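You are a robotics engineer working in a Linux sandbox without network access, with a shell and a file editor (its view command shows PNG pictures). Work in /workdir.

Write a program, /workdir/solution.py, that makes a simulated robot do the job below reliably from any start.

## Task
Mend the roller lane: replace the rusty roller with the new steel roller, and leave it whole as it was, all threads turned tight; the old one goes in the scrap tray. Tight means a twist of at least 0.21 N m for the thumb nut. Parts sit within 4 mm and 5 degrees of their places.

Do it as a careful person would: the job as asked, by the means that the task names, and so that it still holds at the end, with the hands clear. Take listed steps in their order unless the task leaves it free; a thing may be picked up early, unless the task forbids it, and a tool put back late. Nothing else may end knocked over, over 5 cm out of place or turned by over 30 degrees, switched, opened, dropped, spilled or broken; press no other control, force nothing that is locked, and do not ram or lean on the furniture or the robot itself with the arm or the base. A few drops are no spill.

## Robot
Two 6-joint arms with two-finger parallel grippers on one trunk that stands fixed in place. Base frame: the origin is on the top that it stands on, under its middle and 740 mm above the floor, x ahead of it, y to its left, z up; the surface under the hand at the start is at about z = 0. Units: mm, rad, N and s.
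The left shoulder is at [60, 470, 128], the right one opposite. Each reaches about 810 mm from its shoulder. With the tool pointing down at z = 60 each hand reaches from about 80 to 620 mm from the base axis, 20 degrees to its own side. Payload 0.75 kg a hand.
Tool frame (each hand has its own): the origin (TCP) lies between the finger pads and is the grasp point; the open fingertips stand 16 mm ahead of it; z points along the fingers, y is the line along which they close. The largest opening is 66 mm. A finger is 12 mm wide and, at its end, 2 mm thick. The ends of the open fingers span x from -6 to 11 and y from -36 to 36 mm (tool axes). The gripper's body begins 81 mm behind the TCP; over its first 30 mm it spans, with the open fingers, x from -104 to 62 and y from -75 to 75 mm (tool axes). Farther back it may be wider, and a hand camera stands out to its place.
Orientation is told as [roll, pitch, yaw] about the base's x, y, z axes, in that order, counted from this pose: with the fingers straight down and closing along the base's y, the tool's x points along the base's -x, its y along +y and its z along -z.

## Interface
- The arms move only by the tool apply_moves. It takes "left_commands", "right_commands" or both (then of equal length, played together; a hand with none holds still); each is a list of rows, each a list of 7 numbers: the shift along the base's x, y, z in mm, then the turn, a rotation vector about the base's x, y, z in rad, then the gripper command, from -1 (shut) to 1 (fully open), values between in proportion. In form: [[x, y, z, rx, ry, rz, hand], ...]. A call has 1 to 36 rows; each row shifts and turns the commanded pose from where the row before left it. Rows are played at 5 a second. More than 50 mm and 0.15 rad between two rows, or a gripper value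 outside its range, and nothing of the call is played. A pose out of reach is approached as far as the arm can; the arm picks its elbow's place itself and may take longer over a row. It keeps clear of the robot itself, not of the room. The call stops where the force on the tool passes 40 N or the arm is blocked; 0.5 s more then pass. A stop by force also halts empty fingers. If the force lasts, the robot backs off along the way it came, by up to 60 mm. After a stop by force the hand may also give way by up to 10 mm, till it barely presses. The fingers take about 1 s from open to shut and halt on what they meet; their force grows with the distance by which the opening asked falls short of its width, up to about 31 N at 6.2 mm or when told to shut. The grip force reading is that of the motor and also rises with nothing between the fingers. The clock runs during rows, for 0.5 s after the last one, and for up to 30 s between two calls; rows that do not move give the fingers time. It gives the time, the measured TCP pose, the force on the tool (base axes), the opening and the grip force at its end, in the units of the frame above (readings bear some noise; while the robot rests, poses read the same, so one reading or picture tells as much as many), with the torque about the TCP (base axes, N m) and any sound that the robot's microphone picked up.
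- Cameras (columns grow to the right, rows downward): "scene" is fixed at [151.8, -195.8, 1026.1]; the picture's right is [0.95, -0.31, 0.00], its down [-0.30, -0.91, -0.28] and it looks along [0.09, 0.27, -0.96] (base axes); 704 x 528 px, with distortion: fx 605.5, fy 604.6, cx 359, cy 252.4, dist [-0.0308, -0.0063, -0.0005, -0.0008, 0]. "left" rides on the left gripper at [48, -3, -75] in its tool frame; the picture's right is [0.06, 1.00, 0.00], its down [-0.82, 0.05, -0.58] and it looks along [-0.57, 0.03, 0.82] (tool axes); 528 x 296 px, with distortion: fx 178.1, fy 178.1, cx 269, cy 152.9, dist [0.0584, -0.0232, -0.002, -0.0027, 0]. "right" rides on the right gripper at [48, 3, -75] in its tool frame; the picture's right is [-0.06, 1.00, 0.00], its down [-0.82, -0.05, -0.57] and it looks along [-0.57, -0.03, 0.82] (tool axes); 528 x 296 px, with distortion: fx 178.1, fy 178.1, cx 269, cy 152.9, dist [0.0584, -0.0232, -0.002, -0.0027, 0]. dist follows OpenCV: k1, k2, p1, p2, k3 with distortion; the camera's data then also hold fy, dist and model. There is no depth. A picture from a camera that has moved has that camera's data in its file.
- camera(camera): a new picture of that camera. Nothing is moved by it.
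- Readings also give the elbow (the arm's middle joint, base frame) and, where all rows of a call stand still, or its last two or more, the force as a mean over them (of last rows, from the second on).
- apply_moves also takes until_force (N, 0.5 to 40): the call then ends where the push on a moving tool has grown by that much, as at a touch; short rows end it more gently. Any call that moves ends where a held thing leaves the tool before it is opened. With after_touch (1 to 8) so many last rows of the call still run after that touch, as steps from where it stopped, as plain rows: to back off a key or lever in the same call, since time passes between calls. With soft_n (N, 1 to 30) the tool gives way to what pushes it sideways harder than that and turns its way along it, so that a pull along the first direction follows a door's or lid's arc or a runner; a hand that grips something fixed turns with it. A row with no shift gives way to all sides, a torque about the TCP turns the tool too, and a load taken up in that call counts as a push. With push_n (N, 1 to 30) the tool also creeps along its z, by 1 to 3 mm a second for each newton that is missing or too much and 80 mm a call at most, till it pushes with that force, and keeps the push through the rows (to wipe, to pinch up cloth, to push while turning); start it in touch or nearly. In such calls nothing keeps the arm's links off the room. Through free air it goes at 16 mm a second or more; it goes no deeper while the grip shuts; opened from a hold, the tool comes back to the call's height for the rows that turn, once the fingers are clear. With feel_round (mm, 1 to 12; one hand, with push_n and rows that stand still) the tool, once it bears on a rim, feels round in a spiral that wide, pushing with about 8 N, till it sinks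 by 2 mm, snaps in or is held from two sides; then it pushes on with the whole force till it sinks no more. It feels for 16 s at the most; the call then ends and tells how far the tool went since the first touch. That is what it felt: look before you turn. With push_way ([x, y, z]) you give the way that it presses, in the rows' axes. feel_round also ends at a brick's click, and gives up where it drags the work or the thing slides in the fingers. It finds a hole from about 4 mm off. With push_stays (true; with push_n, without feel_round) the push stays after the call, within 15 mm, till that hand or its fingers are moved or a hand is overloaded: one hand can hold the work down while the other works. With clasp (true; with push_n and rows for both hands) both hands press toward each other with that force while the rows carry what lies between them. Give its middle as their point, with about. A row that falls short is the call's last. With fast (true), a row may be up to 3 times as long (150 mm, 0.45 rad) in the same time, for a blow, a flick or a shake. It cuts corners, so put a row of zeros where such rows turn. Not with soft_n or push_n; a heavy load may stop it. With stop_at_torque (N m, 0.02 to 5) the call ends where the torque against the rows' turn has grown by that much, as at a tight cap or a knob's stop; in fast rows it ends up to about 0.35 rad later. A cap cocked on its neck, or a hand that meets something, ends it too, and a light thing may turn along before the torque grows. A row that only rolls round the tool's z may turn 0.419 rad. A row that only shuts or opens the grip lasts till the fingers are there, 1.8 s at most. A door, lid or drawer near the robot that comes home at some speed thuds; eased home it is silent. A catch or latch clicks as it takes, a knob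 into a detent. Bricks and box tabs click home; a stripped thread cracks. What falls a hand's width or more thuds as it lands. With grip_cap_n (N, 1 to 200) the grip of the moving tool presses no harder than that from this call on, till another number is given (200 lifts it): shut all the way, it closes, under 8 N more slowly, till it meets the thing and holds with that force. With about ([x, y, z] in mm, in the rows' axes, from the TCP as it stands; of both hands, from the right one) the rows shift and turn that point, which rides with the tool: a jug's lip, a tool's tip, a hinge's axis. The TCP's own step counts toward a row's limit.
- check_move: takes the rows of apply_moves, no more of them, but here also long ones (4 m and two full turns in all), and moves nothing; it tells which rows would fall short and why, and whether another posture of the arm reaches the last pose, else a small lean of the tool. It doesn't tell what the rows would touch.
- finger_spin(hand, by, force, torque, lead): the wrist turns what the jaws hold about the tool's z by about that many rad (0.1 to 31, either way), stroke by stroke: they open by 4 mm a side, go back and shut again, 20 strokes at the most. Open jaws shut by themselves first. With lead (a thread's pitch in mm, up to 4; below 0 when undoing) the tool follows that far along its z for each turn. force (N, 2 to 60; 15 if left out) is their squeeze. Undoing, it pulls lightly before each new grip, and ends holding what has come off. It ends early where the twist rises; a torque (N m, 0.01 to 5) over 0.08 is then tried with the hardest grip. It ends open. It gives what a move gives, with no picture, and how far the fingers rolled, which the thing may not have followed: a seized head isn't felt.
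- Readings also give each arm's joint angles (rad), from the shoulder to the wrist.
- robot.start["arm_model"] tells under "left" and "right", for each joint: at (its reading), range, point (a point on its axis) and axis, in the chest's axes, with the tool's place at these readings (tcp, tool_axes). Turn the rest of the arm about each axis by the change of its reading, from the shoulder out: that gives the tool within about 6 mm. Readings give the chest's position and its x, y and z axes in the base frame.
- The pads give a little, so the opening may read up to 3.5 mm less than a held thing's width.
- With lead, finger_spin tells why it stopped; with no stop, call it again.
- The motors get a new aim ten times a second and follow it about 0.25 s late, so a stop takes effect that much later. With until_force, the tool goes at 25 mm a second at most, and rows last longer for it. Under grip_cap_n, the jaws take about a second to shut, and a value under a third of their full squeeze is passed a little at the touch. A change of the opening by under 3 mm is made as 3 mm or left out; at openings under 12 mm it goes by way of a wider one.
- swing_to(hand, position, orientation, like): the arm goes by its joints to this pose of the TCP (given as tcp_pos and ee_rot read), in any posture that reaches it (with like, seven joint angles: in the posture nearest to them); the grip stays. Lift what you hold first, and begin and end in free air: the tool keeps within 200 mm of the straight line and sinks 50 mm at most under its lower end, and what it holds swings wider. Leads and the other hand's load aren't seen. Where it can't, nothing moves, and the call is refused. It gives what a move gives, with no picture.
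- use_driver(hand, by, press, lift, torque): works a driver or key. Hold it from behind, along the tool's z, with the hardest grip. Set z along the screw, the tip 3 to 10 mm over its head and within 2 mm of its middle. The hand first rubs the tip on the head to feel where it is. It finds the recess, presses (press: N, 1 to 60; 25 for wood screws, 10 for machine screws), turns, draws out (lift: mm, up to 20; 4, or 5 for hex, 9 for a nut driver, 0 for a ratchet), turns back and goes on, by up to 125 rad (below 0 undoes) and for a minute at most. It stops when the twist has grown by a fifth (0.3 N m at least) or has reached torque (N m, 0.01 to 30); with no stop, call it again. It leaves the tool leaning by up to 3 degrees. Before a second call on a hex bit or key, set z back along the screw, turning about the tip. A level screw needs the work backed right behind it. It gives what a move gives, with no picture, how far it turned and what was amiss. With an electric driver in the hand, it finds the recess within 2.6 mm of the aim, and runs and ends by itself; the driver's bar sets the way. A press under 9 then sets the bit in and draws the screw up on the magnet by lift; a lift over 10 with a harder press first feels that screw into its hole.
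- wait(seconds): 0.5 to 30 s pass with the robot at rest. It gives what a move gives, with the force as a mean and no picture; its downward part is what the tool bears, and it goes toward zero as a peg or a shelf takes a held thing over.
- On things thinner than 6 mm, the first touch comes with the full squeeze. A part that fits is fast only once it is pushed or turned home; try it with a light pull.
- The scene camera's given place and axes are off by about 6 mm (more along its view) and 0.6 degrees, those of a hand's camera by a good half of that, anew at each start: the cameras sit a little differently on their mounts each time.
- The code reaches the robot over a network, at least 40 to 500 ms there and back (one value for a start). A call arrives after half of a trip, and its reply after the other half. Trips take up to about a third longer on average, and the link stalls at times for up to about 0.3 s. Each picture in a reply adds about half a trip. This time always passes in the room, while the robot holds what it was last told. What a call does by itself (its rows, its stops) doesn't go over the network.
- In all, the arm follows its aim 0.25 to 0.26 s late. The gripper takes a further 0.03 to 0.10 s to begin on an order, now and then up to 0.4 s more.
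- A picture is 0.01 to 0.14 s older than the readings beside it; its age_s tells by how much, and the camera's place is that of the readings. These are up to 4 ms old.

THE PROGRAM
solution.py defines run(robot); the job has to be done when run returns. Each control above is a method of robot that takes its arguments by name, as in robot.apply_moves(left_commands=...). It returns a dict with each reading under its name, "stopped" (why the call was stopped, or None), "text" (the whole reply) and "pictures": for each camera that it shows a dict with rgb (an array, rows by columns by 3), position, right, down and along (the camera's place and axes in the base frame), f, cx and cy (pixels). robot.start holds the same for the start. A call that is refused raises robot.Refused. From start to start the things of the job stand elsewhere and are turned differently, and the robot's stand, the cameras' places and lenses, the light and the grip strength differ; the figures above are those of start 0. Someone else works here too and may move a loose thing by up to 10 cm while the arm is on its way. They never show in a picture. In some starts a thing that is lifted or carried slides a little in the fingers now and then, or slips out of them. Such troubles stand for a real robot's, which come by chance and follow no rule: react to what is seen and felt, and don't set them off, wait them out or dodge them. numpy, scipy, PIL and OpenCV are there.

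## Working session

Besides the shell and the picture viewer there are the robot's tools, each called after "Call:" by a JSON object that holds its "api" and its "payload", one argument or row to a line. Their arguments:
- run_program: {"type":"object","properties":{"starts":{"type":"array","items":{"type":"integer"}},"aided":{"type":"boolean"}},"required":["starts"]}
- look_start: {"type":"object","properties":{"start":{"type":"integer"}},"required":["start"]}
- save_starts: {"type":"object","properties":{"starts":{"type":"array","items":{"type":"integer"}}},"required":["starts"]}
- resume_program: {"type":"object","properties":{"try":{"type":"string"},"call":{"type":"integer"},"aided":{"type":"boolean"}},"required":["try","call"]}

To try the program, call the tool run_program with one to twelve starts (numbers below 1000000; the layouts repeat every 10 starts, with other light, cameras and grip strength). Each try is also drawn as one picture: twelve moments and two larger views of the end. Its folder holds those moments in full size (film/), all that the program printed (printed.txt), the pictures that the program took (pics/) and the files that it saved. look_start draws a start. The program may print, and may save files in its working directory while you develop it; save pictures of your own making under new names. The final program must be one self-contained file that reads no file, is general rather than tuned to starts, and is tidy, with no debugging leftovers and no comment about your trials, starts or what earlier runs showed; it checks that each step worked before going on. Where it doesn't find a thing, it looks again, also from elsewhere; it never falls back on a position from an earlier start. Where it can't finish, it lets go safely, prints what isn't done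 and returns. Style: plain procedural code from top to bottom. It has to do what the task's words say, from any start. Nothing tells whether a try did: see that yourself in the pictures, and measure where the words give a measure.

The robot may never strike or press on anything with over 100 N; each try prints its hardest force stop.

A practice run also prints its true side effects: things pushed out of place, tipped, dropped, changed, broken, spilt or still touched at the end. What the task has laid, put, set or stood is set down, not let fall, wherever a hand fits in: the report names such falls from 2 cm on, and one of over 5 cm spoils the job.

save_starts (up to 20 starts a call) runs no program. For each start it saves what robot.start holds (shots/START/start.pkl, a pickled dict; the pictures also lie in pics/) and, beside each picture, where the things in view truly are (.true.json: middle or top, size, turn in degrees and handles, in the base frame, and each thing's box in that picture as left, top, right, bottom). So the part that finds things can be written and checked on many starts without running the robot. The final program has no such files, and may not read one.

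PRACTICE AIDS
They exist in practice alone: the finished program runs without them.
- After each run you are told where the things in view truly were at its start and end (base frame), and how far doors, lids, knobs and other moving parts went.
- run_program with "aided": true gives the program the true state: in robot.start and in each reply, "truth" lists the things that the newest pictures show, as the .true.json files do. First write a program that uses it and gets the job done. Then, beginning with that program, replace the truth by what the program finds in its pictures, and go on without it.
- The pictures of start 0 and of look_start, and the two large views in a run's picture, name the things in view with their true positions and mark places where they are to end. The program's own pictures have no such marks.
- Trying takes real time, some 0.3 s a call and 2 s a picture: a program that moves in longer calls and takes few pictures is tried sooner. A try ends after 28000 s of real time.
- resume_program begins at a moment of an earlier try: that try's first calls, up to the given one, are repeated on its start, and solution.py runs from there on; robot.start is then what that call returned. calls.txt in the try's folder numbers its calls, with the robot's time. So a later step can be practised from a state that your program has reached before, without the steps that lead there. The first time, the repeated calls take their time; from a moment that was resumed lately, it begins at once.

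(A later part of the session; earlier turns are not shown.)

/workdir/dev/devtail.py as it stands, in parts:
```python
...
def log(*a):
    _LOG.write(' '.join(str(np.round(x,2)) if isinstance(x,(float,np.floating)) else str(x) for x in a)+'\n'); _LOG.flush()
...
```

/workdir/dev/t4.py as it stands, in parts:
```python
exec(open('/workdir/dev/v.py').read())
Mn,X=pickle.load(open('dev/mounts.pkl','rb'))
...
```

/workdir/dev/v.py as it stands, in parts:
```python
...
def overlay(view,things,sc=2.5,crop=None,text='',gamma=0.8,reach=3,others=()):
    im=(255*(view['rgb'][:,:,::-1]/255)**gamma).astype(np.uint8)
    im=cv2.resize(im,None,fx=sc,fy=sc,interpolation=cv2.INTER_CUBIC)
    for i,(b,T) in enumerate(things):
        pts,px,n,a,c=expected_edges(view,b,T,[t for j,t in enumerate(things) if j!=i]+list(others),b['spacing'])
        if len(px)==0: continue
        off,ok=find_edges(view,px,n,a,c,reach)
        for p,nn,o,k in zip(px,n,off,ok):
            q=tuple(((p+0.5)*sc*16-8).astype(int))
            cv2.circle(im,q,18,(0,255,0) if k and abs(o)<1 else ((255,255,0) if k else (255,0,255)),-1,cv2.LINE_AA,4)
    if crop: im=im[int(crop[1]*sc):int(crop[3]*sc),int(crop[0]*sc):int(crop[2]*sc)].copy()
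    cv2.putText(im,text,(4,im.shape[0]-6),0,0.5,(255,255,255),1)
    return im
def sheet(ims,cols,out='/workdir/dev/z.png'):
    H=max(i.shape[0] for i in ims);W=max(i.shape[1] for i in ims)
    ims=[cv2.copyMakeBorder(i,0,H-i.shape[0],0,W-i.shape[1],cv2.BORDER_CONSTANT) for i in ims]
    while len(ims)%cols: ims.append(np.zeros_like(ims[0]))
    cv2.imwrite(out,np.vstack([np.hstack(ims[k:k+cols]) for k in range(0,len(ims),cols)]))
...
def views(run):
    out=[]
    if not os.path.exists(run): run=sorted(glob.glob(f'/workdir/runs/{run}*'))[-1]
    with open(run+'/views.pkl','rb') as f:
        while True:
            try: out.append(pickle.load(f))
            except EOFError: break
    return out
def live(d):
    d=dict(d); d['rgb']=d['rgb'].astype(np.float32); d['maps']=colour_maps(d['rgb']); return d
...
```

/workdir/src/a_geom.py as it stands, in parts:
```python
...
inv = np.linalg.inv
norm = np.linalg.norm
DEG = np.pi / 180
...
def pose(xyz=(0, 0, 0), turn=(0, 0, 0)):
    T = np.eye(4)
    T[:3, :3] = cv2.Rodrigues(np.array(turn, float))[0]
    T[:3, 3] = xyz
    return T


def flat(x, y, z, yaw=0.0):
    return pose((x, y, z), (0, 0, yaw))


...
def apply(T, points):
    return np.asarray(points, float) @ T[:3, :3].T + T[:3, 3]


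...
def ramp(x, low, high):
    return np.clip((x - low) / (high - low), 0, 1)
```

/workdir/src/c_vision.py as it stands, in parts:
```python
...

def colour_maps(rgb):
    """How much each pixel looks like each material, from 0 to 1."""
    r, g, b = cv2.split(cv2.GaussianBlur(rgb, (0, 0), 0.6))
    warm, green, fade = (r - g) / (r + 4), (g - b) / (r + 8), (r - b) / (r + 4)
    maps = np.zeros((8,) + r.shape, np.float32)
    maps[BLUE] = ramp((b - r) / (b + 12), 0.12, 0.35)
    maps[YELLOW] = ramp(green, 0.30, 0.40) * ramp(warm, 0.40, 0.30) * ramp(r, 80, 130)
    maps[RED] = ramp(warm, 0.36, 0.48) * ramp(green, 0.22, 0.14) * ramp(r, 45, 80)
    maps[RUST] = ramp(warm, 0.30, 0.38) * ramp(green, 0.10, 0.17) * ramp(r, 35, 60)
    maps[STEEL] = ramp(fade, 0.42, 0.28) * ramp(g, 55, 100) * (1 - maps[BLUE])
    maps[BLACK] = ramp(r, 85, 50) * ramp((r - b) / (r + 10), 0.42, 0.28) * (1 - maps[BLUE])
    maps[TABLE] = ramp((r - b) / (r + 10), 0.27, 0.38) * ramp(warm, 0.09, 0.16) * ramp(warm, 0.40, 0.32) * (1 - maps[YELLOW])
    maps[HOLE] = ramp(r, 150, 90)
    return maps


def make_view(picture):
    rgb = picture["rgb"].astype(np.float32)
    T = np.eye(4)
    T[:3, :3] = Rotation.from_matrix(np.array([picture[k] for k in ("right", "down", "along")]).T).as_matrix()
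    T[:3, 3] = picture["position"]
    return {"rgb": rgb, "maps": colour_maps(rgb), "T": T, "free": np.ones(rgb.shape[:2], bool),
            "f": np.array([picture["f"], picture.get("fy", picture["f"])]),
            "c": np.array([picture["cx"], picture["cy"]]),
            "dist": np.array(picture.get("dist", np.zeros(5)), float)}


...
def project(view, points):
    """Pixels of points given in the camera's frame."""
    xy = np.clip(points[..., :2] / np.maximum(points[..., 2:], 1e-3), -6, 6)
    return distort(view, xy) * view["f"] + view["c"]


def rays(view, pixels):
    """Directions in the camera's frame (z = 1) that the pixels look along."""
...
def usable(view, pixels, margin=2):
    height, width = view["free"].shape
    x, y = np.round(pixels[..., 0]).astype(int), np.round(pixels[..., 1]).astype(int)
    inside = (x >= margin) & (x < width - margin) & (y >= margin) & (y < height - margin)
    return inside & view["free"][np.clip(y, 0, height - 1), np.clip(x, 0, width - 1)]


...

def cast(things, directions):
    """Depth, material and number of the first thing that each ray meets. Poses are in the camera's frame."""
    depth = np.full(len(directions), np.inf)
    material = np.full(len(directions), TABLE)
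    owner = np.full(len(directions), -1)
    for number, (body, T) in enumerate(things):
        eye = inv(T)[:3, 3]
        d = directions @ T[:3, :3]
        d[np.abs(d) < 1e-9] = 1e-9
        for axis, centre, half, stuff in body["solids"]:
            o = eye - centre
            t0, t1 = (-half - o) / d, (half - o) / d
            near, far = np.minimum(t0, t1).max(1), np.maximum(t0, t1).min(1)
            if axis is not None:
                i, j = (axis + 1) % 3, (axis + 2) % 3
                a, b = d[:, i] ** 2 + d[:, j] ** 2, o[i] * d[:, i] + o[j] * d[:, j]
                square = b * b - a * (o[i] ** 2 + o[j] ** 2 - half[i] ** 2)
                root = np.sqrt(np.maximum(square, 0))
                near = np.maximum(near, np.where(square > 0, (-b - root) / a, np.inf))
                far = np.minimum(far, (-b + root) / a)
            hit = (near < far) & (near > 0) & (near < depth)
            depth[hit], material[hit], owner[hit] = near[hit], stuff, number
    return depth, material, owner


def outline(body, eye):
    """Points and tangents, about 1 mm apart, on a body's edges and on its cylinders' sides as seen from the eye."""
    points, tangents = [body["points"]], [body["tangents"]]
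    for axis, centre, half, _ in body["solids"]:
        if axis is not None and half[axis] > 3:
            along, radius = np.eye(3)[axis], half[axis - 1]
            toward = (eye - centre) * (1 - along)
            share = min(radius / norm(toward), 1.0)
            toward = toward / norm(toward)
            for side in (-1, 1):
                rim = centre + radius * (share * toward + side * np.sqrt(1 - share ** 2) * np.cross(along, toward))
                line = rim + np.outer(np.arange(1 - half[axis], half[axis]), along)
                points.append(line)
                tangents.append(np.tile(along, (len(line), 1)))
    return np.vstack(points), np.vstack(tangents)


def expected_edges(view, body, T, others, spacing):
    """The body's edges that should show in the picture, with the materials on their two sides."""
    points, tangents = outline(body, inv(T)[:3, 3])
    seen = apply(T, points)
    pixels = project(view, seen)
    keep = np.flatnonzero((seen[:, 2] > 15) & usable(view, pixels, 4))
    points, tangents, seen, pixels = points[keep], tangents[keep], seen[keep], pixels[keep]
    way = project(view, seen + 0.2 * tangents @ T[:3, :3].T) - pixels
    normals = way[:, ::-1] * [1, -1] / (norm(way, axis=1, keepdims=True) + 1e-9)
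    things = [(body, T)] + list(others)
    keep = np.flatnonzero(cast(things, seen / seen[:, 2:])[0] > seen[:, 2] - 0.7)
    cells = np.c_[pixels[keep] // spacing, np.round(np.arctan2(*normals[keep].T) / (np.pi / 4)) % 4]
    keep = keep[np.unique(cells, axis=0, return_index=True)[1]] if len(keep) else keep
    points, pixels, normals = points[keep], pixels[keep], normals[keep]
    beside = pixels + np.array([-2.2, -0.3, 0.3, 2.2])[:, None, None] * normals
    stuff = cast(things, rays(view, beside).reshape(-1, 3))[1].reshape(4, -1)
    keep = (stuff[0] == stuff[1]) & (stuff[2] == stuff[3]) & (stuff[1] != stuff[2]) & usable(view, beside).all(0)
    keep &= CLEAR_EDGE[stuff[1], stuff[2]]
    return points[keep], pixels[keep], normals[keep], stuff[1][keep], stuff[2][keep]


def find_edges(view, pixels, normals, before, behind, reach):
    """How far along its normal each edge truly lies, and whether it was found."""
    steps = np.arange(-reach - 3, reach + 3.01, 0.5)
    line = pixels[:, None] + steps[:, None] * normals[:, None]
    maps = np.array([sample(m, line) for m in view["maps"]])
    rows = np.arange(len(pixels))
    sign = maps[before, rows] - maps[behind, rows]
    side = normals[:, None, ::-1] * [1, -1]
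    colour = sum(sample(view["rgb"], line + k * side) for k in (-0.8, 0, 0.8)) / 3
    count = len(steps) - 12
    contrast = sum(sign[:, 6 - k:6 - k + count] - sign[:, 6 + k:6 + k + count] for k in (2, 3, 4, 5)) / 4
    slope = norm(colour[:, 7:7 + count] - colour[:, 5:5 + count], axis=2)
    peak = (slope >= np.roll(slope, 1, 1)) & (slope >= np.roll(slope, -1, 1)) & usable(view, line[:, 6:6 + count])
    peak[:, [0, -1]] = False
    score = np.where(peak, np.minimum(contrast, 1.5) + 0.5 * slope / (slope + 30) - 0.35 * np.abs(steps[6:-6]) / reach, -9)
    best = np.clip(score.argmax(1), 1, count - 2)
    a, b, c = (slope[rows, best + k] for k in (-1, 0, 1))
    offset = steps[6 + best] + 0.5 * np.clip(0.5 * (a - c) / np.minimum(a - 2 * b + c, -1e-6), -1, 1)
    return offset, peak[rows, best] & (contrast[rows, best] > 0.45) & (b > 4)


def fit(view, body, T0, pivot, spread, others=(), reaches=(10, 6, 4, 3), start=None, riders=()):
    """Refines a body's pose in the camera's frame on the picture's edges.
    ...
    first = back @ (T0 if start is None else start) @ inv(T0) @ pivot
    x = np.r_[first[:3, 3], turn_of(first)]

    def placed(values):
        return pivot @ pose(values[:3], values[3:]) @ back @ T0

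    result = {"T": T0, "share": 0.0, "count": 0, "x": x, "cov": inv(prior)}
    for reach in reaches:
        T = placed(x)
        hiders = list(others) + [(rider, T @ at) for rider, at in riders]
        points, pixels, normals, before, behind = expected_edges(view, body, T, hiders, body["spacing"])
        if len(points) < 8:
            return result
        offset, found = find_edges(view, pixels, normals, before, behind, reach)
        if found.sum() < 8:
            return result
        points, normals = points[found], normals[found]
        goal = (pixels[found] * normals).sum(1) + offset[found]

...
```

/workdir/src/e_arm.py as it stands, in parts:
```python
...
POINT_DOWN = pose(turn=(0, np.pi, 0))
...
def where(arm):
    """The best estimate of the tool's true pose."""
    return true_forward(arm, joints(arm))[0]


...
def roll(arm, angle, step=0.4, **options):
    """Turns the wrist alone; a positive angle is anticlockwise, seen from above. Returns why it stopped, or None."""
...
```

View /workdir/dev/z.png

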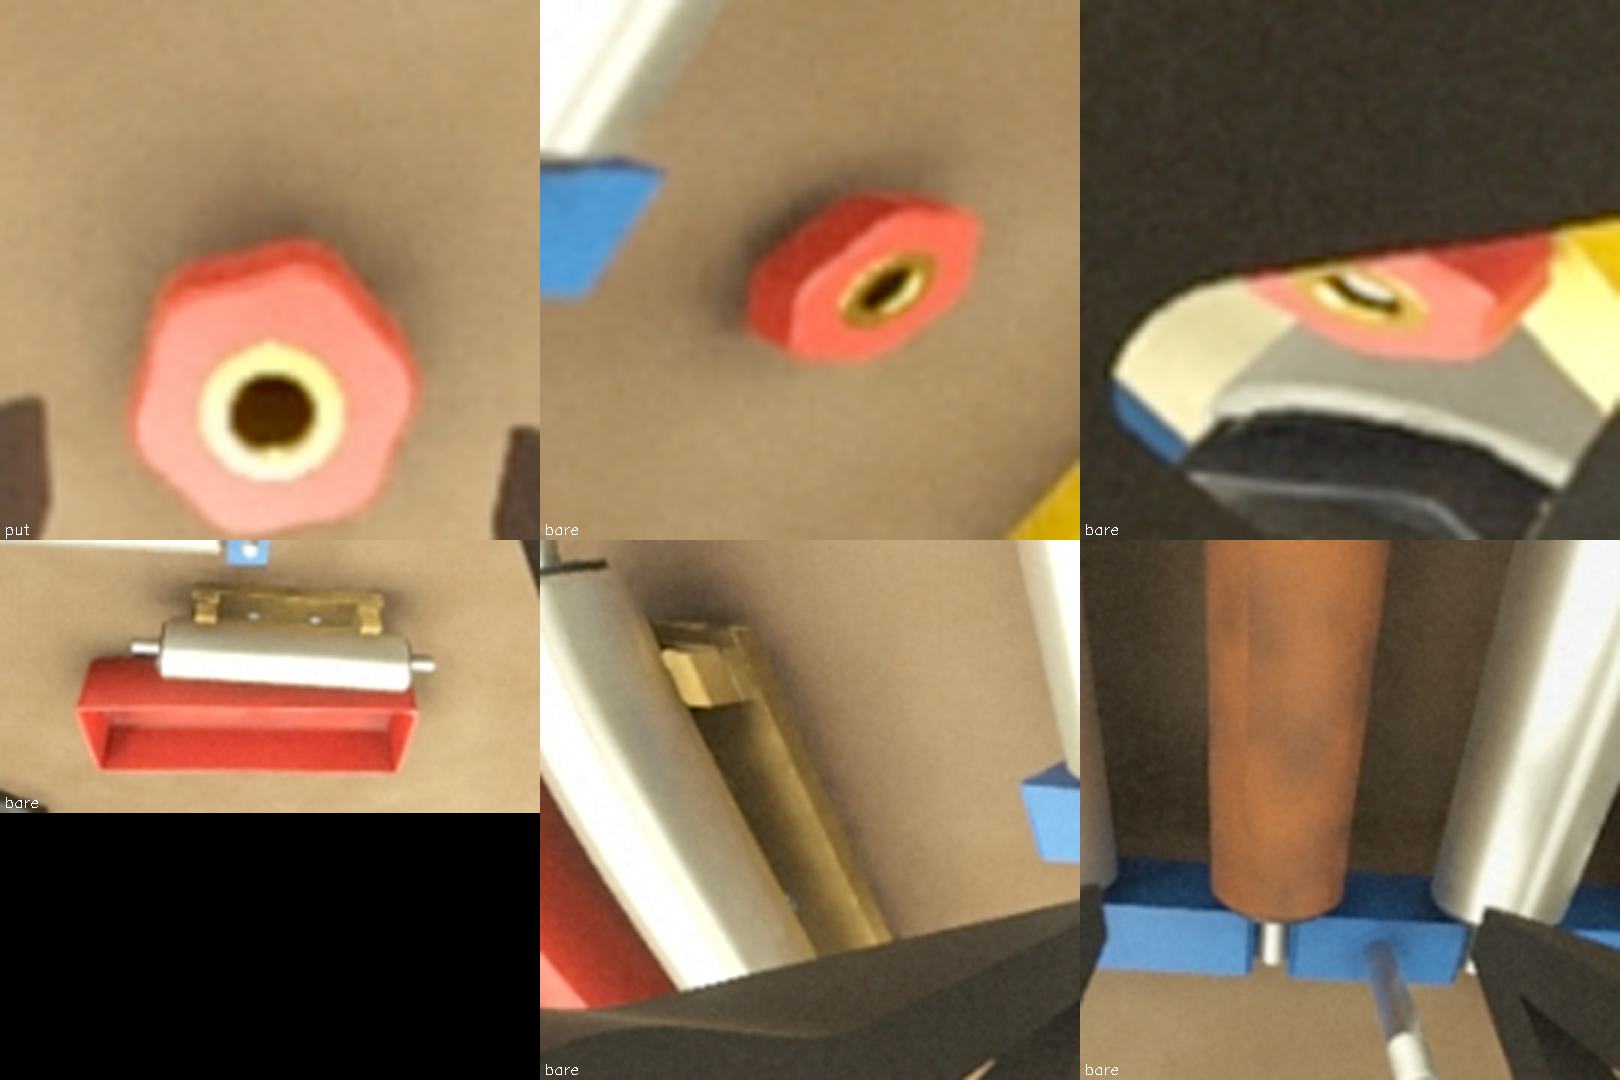

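```bash
cd /workdir; cp -r src dev/src_old; cat > src/b_model.py <<'E'

# ---------------------------------------------------------------- the things, in mm
# The lane's frame: x along the bars, y along the rollers, z up from the bench.
# A part's frame: in its middle, x along its length, z up.

BENCH, BLUE, YELLOW, RED, RUST, STEEL, GREY, HOLE = range(8)

SIDE_Y, PIN_X = 85.5, 110.0
SLOTS = 55.0 * (np.arange(6) - 2.5)
AXLE_Z, PIN_TOP, STUD_TOP = 45.0, 85.0, 102.0
PITCH = 1.25


def box(centre, size, stuff):
    return None, np.array(centre, float), np.array(size, float) / 2, stuff


def rod(axis, centre, diameter, length, stuff):
    half = np.full(3, diameter / 2)
    half[axis] = length / 2
    return axis, np.array(centre, float), half, stuff


def make_body(solids):
    """A body is a list of boxes and rods, with points along their sharp edges."""
    points, tangents = [], []
    for axis, centre, half, _ in solids:
        for k in range(3) if axis is None else [axis]:
            along, u, v = np.roll(np.eye(3), -k, 0)
            if axis is None:
                steps = np.arange(0.5 - half[k], half[k], 1.0)
                for a, b in ((-1, -1), (-1, 1), (1, -1), (1, 1)):
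                    points.append(centre + half * (a * u + b * v) + np.outer(steps, along))
                    tangents.append(np.tile(along, (len(steps), 1)))
            else:
                angles = np.linspace(0, 2 * np.pi, max(24, int(6 * half[k - 1])), endpoint=False)[:, None]
                for end in (-1, 1):
                    points.append(centre + half * (end * along + np.cos(angles) * u + np.sin(angles) * v))
                    tangents.append(np.cos(angles) * v - np.sin(angles) * u)
    return {"solids": solids, "points": np.vstack(points), "tangents": np.vstack(tangents)}


def placed(solids, T):
    """The solids at a pose that is turned by quarter turns only."""
    swap = np.round(np.abs(T[:3, :3]))
    return [(axis if axis is None else int(swap[:, axis].argmax()), apply(T, centre), swap @ half, stuff)
            for axis, centre, half, stuff in solids]


def frame_solids():
    solids = []
    ends = np.r_[-165, np.c_[SLOTS - NOTCH / 2, SLOTS + NOTCH / 2].ravel(), 165].reshape(-1, 2)
    for y in (-SIDE_Y, SIDE_Y):
        solids.append(box((0, y, (41 + BOTTOM) / 2), (330, 18, 41 - BOTTOM), BLUE))
        solids += [box(((a + b) / 2, y, 45.5), (b - a, 18, 9), BLUE) for a, b in ends]
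        solids.append(rod(2, (0, y, (50 + STUD_TOP) / 2), 8, STUD_TOP - 50, STEEL))
        solids += [rod(2, (x, y, (49 + PIN_TOP) / 2), 6, PIN_TOP - 51, STEEL) for x in (-PIN_X, PIN_X)]
    return solids + [box((x, 0, FOOT_H / 2), (FOOT_W, 221, FOOT_H), BLUE) for x in (-PIN_X, PIN_X)]


def roller_solids(stuff):
    return [rod(0, (0, 0, 0), 32, BODY, stuff), rod(0, (0, 0, 0), 8, 184, STEEL)]


def bar_solids(height, stuff):
    holes = [rod(2, (x, 0, height / 2), size, 0.1, HOLE) for x, size in ((-PIN_X, PIN_HOLE), (0, MID_HOLE), (PIN_X, PIN_HOLE))]
    return [box((0, 0, 0), (330, 18, height), stuff)] + holes


def nut_solids():
    return [rod(2, (0, 0, 8 - KNOB_H / 2), KNOB_D, KNOB_H, RED), rod(2, (0, 0, 0.05), BRASS_D, 16.1, YELLOW), rod(2, (0, 0, 8.1), BORE, 0.1, HOLE)]


NOTCH, BOTTOM, FOOT_H, FOOT_W, BODY, PIN_HOLE, MID_HOLE, KNOB_H, KNOB_D, BRASS_D, BORE = 11., 14., 14., 36., 146., 7., 9., 11., 29.5, 15., 8.5
E
python3 - <<'E'
import re
s=open('/workdir/src/c_vision.py').read()
a=s.index('def colour_maps'); b=s.index('def make_view')
s=s[:a]+'''def colour_maps(rgb):
    """How much each pixel looks like each material, from 0 to 1. The bench's brown sets the white balance."""
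    soft = cv2.GaussianBlur(rgb, (0, 0), 0.6)
    for _ in range(2):
        r, g, b = cv2.split(soft)
        hue, tint = (g - b) / np.maximum(r - b, 4), (r - b) / (r + 10)
        brown = (np.abs(hue - 0.53) < 0.12) & (np.abs(tint - 0.49) < 0.13) & (r > 50)
        if brown.mean() > 0.05:
            soft = soft * (np.float32([125, 94, 59]) / np.median(soft[::3, ::3][brown[::3, ::3]], 0)) ** 0.7
    maps = np.zeros((8,) + r.shape, np.float32)
    maps[BLUE] = ramp((b - r) / (b + 12), 0.12, 0.35)
    maps[YELLOW] = ramp(hue, 0.62, 0.72) * ramp(tint + 0.25 * ramp(r, 190, 240), 0.34, 0.46) * ramp(r, 70, 110)
    maps[RED] = ramp(hue, 0.30, 0.18) * ramp(tint, 0.14, 0.26) * ramp(r, 40, 70)
    maps[RUST] = ramp(hue, 0.18, 0.28) * ramp(hue, 0.49, 0.42) * ramp(tint, 0.42, 0.54) * ramp(r, 30, 55)
    neutral = ramp(tint, 0.38, 0.26) * (1 - maps[BLUE]) * (1 - maps[RED]) * (1 - maps[YELLOW])
    maps[STEEL] = neutral * ramp(g, 55, 100)
    maps[GREY] = neutral * ramp(g, 150, 110)
    maps[BENCH] = ramp(tint, 0.26, 0.36) * ramp(tint, 0.68, 0.60) * ramp(hue, 0.36, 0.45) * ramp(hue, 0.72, 0.63)
    maps[HOLE] = -1.5 * np.log(r + g + b + 20)
    return maps


'''+s[b:]
a=s.index('def cast('); b=s.index('def outline')
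s=s[:a]+'''def cast(things, directions):
    """Depth and material of the first thing that each ray meets. Poses are in the camera's frame."""
    depth = np.full(len(directions), np.inf)
    material = np.full(len(directions), BENCH)
    for body, T in things:
        eye = inv(T)[:3, 3]
        d = T[:3, :3].T @ directions.T
        d[np.abs(d) < 1e-9] = 1e-9
        slowness = 1 / d
        width = np.abs(slowness)
        for axis, centre, half, stuff in body["solids"]:
            o = eye - centre
            middle, reach = -o[:, None] * slowness, half[:, None] * width
            near, far = (middle - reach).max(0), (middle + reach).min(0)
            hit = np.flatnonzero((near < far) & (near > 0) & (near < depth))
            near, far = near[hit], far[hit]
            if axis is not None:
                i, j = (axis + 1) % 3, (axis + 2) % 3
                a, b = d[i, hit] ** 2 + d[j, hit] ** 2, o[i] * d[i, hit] + o[j] * d[j, hit]
                square = b * b - a * (o[i] ** 2 + o[j] ** 2 - half[i] ** 2)
                root = np.sqrt(np.maximum(square, 0))
                near = np.maximum(near, (-b - root) / a)
                inside = (square > 0) & (near < np.minimum(far, (root - b) / a)) & (near < depth[hit])
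                hit, near = hit[inside], near[inside]
            depth[hit], material[hit] = near, stuff
    return depth, material


'''+s[b:]
a=s.index('def expected_edges'); b=s.index('def find_edges')
s=s[:a]+'''def expected_edges(view, body, T, others):
    """The body's edges that should show in the picture, with the materials on their two sides."""
    points, tangents = outline(body, inv(T)[:3, 3])
    seen = apply(T, points)
    pixels = project(view, seen)
    keep = np.flatnonzero((seen[:, 2] > 15) & usable(view, pixels, 4))
    points, tangents, seen, pixels = points[keep], tangents[keep], seen[keep], pixels[keep]
    way = project(view, seen + 0.2 * tangents @ T[:3, :3].T) - pixels
    normals = way[:, ::-1] * [1, -1] / (norm(way, axis=1, keepdims=True) + 1e-9)
    things = [(body, T)] + list(others)
    keep = np.flatnonzero(cast(things, seen / seen[:, 2:])[0] > seen[:, 2] - 0.7)
    cells = pixels[keep] // 4 @ [4, 4000] + np.round(np.arctan2(*normals[keep].T) / (np.pi / 4)) % 4
    keep = keep[np.unique(cells, return_index=True)[1]]
    points, pixels, normals = points[keep], pixels[keep], normals[keep]
    beside = pixels + np.array([-2.2, -0.3, 0.3, 2.2])[:, None, None] * normals
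    stuff = cast(things, rays(view, beside).reshape(-1, 3))[1].reshape(4, -1)
    keep = (stuff[0] == stuff[1]) & (stuff[2] == stuff[3]) & (stuff[1] != stuff[2]) & usable(view, beside).all(0)
    return points[keep], pixels[keep], normals[keep], stuff[1][keep], stuff[2][keep]


'''+s[b:]
s=s.replace('''    sign = maps[before, rows] - maps[behind, rows]
''','''    sign = maps[before, rows] * (behind != HOLE)[:, None] - maps[behind, rows] * (before != HOLE)[:, None]
''')
s=s.replace('def placed(values)','def moved(values)').replace('placed(x)','moved(x)').replace('placed(values)','moved(values)').replace(', hiders, body["spacing"])',', hiders)')
open('/workdir/src/c_vision.py','w').write(s)
s=open('/workdir/dev/v.py').read()
s=s.replace(",b['spacing'])",")")
s+='''
def lane_state(gone=0,rusty=3):
    solids=frame_solids()
    for k,x in enumerate(SLOTS): solids+=placed(roller_solids(RUST if k==rusty else STEEL),flat(x,0,AXLE_Z,np.pi/2))
    for y in (-SIDE_Y,SIDE_Y):
        if y<0 or gone<3: solids+=placed(bar_solids(12,GREY),flat(0,y,56))
        if y<0 or gone<2: solids+=placed(bar_solids(26,YELLOW),flat(0,y,75))
        if y<0 or gone<1: solids+=placed(nut_solids(),flat(0,y,96))
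    return make_body(solids)
'''
open('/workdir/dev/v.py','w').write(s)
E
cat > dev/z.py <<'E'
exec(open('dev/v.py').read())
V=views('008'); ims=[]
for i in (1,11,21,22,23,24,25,26,27):
    v=live(V[i]); B=lane_state(1 if i<5 else 2 if i<14 else 3); t=time.time()
    eye=inv(v['tool']@v['mount']); r=fit(v,B,eye@v['W'],inv(v['mount']),[3,3,3,.03,.03,.03],reaches=(6,4,3,3))
    print(i,round(r['share'],2),r['count'],r['x'][:3],round(time.time()-t,2))
    if i in (1,22,23,25): ims.append(overlay(v,[(B,r['T'])],3,crop=(0,0,528,230 if i in(1,22) else 150),text=str(i)))
cv2.imwrite('dev/z.png',np.vstack(ims))
E
python3 dev/z.py
```

```text
1 0.71 354 [ 0.02 -0.18 -0.36] 0.07
11 0.73 363 [0.06 0.18 0.31] 0.07
21 0.7 389 [-0.04 -0.08 -0.13] 0.07
22 0.71 377 [0.12 0.02 0.09] 0.08
23 0.61 401 [ 0.6  -0.01 -0.21] 0.08
24 0.61 313 [-0.28 -0.06  0.2 ] 0.07
25 0.56 383 [-0.88 -0.14  0.09] 0.08
26 0.56 332 [ 0.08 -0.11  0.02] 0.07
27 0.69 263 [-0.07 -0.58  0.17] 0.06
```

View /workdir/dev/z.png

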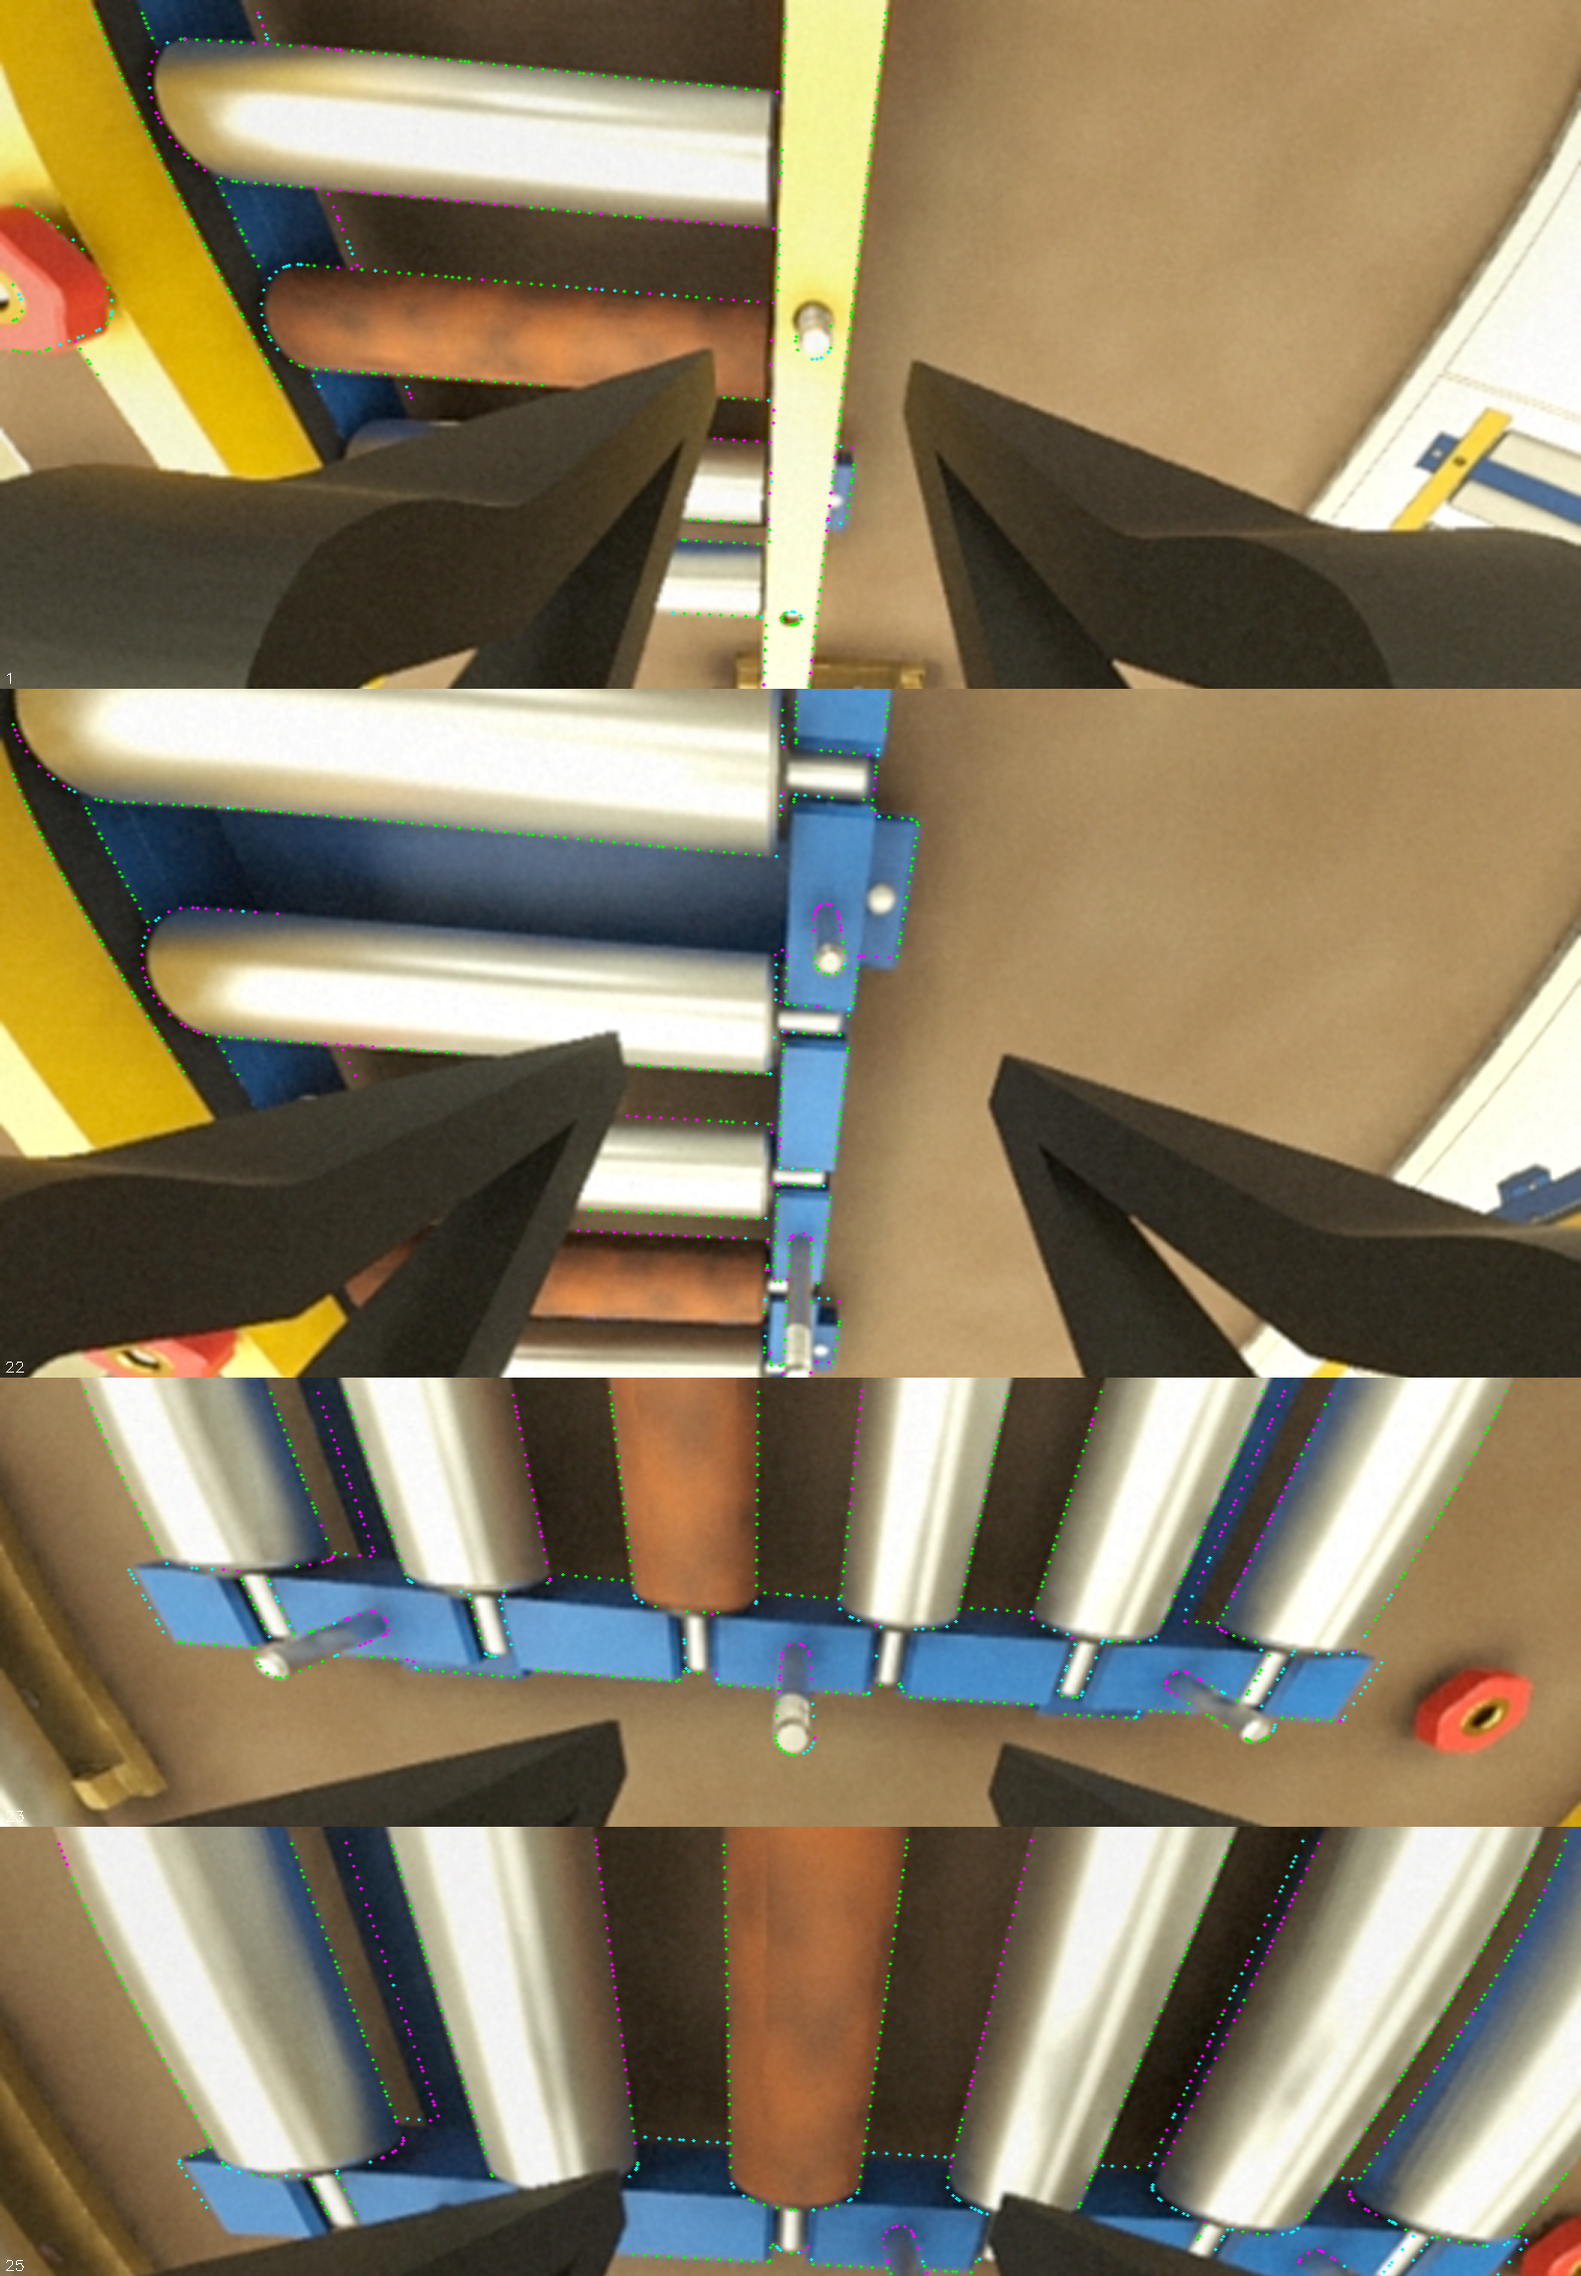

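```bash
cd /workdir; sed -i 's/np.r_\[-165, np.c_\[SLOTS - NOTCH \/ 2, SLOTS + NOTCH \/ 2\].ravel(), 165\]/np.r_[-LEN\/2, np.c_[SLOTS - NOTCH \/ 2, SLOTS + NOTCH \/ 2].ravel(), LEN\/2]/; s/(330, 18, 41 - BOTTOM)/(LEN, 18, 41 - BOTTOM)/' src/b_model.py; echo "LEN=330." >> src/b_model.py
cat > dev/z.py <<'E'
exec(open('dev/v.py').read())
V=views('008'); V7=views('007')
D=[(live(V[i]),1 if i<5 else 2 if i<14 else 3) for i in (1,2,11,12,21,22,23,24,25,26,27)]+[(live(V7[i]),0) for i in (0,1)]
P=[inv(v['tool']@v['mount'])@v['W'] for v,g in D]
def refit():
    for k,(v,g) in enumerate(D): P[k]=fit(v,lane_state(g),P[k],inv(v['mount']),[3,3,3,.03,.03,.03],reaches=(4,3,3))['T']
def score():
    Bs={g:lane_state(g) for g in range(4)}; s=0;n=0
    for (v,g),T in zip(D,P):
        pts,px,nn,a,c=expected_edges(v,Bs[g],T,[]); off,ok=find_edges(v,px,nn,a,c,3)
        s+=(ok*np.exp(-off**2/1.0)).sum(); n+=len(px)
    return s/n*1000
for it in range(2):
  refit()
  for name,vals in dict(LEN=np.arange(320,333,2.),BOTTOM=np.arange(10,24,2.),FOOT_H=np.arange(10,24,2.),FOOT_W=np.arange(30,48,2.),BODY=np.arange(140,151,1.),NOTCH=np.arange(9,14.1,1.),KNOB_H=np.arange(8,15.),KNOB_D=np.arange(28,32.,0.5),BRASS_D=np.arange(13,17.,0.5)).items():
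    sc=[]
    for x in vals: globals()[name]=x; sc.append(score())
    globals()[name]=vals[int(np.argmax(sc))]
    if it: print(name,globals()[name],vals,np.round(np.array(sc)-max(sc),1),round(max(sc)))
E
python3 dev/z.py
```

```text
LEN 328.0 [320. 322. 324. 326. 328. 330. 332.] [-9.2 -8.8 -8.  -3.8  0.  -5.2 -8.8] 634
BOTTOM 18.0 [10. 12. 14. 16. 18. 20. 22.] [-22.6 -21.2 -18.4 -14.    0.   -9.5 -17.2] 634
FOOT_H 20.0 [10. 12. 14. 16. 18. 20. 22.] [-28.9 -24.1 -12.2  -9.5  -4.1   0.  -16.6] 634
FOOT_W 36.0 [30. 32. 34. 36. 38. 40. 42. 44. 46.] [-21.8 -11.9  -3.8   0.   -9.9 -18.1 -22.8 -26.1 -30.3] 634
BODY 143.0 [140. 141. 142. 143. 144. 145. 146. 147. 148. 149. 150.] [-34.6 -22.1 -11.2   0.   -0.4  -3.1 -12.5 -15.1 -10.1 -14.1 -17.3] 634
NOTCH 12.0 [ 9. 10. 11. 12. 13. 14.] [-2.7 -4.1 -0.3  0.  -3.2 -6.9] 634
KNOB_H 10.0 [ 8.  9. 10. 11. 12. 13. 14.] [-6.6 -3.4  0.  -3.6 -4.8 -5.1 -5.4] 634
KNOB_D 30.5 [28.  28.5 29.  29.5 30.  30.5 31.  31.5] [-8.4 -5.4 -3.4 -1.4 -0.2  0.  -1.5 -3.2] 634
BRASS_D 15.5 [13.  13.5 14.  14.5 15.  15.5 16.  16.5] [-5.4 -5.2 -4.2 -2.6 -0.9  0.  -0.3 -2.1] 634
```

```bash
cd /workdir; python3 - <<'E'
s=open('/workdir/src/b_model.py').read()
a=s.index('def frame_solids')
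s=s[:a]+'''def frame_solids():
    solids = [box((x, 0, 9.5), (36, 221, 19), BLUE) for x in (-PIN_X, PIN_X)]
    teeth = np.r_[-164, np.c_[SLOTS - 5.8, SLOTS + 5.8].ravel(), 164].reshape(-1, 2)
    for y in (-SIDE_Y, SIDE_Y):
        solids.append(box((0, y, 29.5), (328, 18, 23), BLUE))
        solids += [box(((a + b) / 2, y, 45.5), (b - a, 18, 9), BLUE) for a, b in teeth]
        solids.append(rod(2, (0, y, STUD_TOP - 7.5), 8, 14, STEEL))
        solids += [rod(2, (x, y, PIN_TOP - 4), 6, 6, STEEL) for x in (-PIN_X, PIN_X)]
    return solids


def roller_solids(stuff):
    return [rod(0, (0, 0, 0), 32, 143.5, stuff), rod(0, (0, 0, 0), 8, 184, STEEL)]


def bar_solids(height, stuff):
    holes = [rod(2, (x, 0, height / 2), size, 0.1, HOLE) for x, size in ((-PIN_X, PIN_HOLE), (0, MID_HOLE), (PIN_X, PIN_HOLE))]
    return [box((0, 0, 0), (330, 18, height), stuff)] + holes


def nut_solids():
    return [rod(2, (0, 0, 3), 30.3, 10, RED), rod(2, (0, 0, 0.05), 15.5, 16.1, YELLOW), rod(2, (0, 0, 8.1), BORE, 0.1, HOLE)]


PIN_HOLE, MID_HOLE, BORE = 7., 9., 8.5
'''
open('/workdir/src/b_model.py','w').write(s)
E
cat > dev/z.py <<'E'
exec(open('dev/v.py').read())
V=views('008'); V7=views('007'); ims=[]
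print([(i,v['tag']) for i,v in enumerate(V7)])
sp=[3,0.7,3,1*DEG,4*DEG,0.7*DEG]
def run(show):
  tot=0
  for i,(h,st,gz) in [(4,(26,YELLOW,11)),(7,(26,YELLOW,11)),(8,(26,YELLOW,11)),(9,(26,YELLOW,11)),(14,(12,GREY,12.5)),(17,(12,GREY,12.5)),(18,(12,GREY,12.5)),(19,(12,GREY,12.5))]:
    v=L[i]; B=make_body(bar_solids(h,st)); G=inv(flat(3.8,0,gz)@POINT_DOWN); eye=inv(v['mount'])
    lane=[(lane_state(2 if i<10 else 3),eye@inv(v['tool'])@v['W'])]
    r=fit(v,B,eye@G,eye,sp,lane,reaches=(10,6,4,3))
    pts,px,nn,a,c=expected_edges(v,B,r['T'],lane); off,ok=find_edges(v,px,nn,a,c,3); hole=(a==HOLE)|(c==HOLE)
    sg=np.where(a==HOLE,1,-1)
    if show:
        print(i,round(r['share'],2),r['count'],r['x']*[1,1,1,57,57,57],np.sqrt(np.diag(r['cov']))*[1,1,1,57,57,57],'hole off px',np.round((off*sg)[hole&ok&(abs(pts[:,0])<20)].mean(),2),(hole&ok&(abs(pts[:,0])<20)).sum(),np.round((off*sg)[hole&ok&(abs(pts[:,0])>20)].mean(),2))
        ims.append(overlay(v,[(B,r['T'])],3,crop=(205,0,335,296),text=str(i),others=lane))
L={i:live(V[i]) for i in range(21)}
run(True)
for i,(B,at) in [(0,(make_body(nut_solids()),flat(328,454,8))),(10,(make_body(bar_solids(26,YELLOW)),flat(323,567,13,1*DEG))),(20,(make_body(bar_solids(12,GREY)),flat(316,625,6,1*DEG)))]:
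    v=L[i]; eye=inv(v['tool']@v['mount']); r=fit(v,B,eye@at,eye@pose(at[:3,3]),[8,8,3,.015,.015,.05],reaches=(20,14,9,6,4,3))
    print(i,round(r['share'],2),r['count'],r['x']*[1,1,1,57,57,57],np.sqrt(np.diag(r['cov']))*[1,1,1,57,57,57])
    ims.append(overlay(v,[(B,r['T'])],3,crop=(205,0,335,296),text=str(i)))
v=live(V7[-2]); B=make_body(nut_solids()); G=inv(flat(0,0,14)@POINT_DOWN); eye=inv(v['mount']); r=fit(v,B,eye@G,eye,[3,0.7,3,1*DEG,3*DEG,0.7*DEG])
print('nut',round(r['share'],2),r['count'],r['x']*[1,1,1,57,57,57],np.sqrt(np.diag(r['cov']))*[1,1,1,57,57,57]); ims.append(overlay(v,[(B,r['T'])],3,crop=(205,0,335,296)))
sheet([ims[k] for k in (1,3,5,7,8,9,10,11)],4)
E
python3 dev/z.py
```

```text
[(0, 'top'), (1, 'side'), (2, 'pre'), (3, 'pre'), (4, 'pre'), (5, 'pre'), (6, 'pre'), (7, 'pre'), (8, 'pre'), (9, 'pre'), (10, 'pre'), (11, 'pre'), (12, 'off'), (13, 'up')]
4 0.75 95 [ 1.05 -0.04 -1.32 -0.02 -0.02 -0.26] [1.68 0.09 0.47 0.99 0.39 0.12] hole off px -0.53 2 -0.09
7 0.9 141 [ 0.27 -0.02 -1.07 -0.04 -0.03 -0.23] [0.45 0.08 0.44 0.97 0.2  0.1 ] hole off px 0.58 20 -0.13
8 0.84 129 [ 0.26 -0.01 -1.11 -0.06 -0.01 -0.22] [0.45 0.08 0.44 0.97 0.2  0.1 ] hole off px 0.59 19 -0.1
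9 0.99 152 [ 0.3  -0.04 -1.15 -0.08  0.03 -0.23] [0.45 0.07 0.43 0.97 0.2  0.08] hole off px 0.58 19 -0.06
14 0.68 80 [ 0.82 -0.01  1.18  0.01 -0.18 -0.  ] [1.46 0.24 1.31 0.97 0.57 0.13] hole off px 0.91 3 -0.02
17 0.83 129 [-0.38 -0.02  0.99  0.02  0.11  0.02] [0.62 0.15 0.6  0.97 0.29 0.1 ] hole off px 0.41 12 -0.0
18 0.82 122 [-0.49 -0.01  1.21 -0.    0.03  0.01] [0.55 0.15 0.61 0.97 0.26 0.1 ] hole off px 0.45 16 0.0
19 0.81 114 [-0.9   0.1   1.83  0.01 -0.16  0.06] [0.62 0.16 0.69 0.97 0.3  0.11] hole off px 0.18 13 -0.01
0 0.69 57 [ 2.66 -4.46 -1.53  0.06  0.03 -0.  ] [0.39 0.63 1.48 0.83 0.84 2.85]
10 0.99 154 [ 5.36 -6.09 -0.24  0.02  0.42 -0.76] [0.57 0.2  0.9  0.85 0.35 0.11]
20 1.0 159 [ 9.13 -5.54 -2.51 -0.    0.15 -0.51] [0.64 0.12 0.98 0.85 0.36 0.11]
nut 0.7 62 [ 0.28 -0.08  2.28  0.08  0.22 -0.  ] [0.62 0.26 1.1  0.94 1.93 0.7 ]
```

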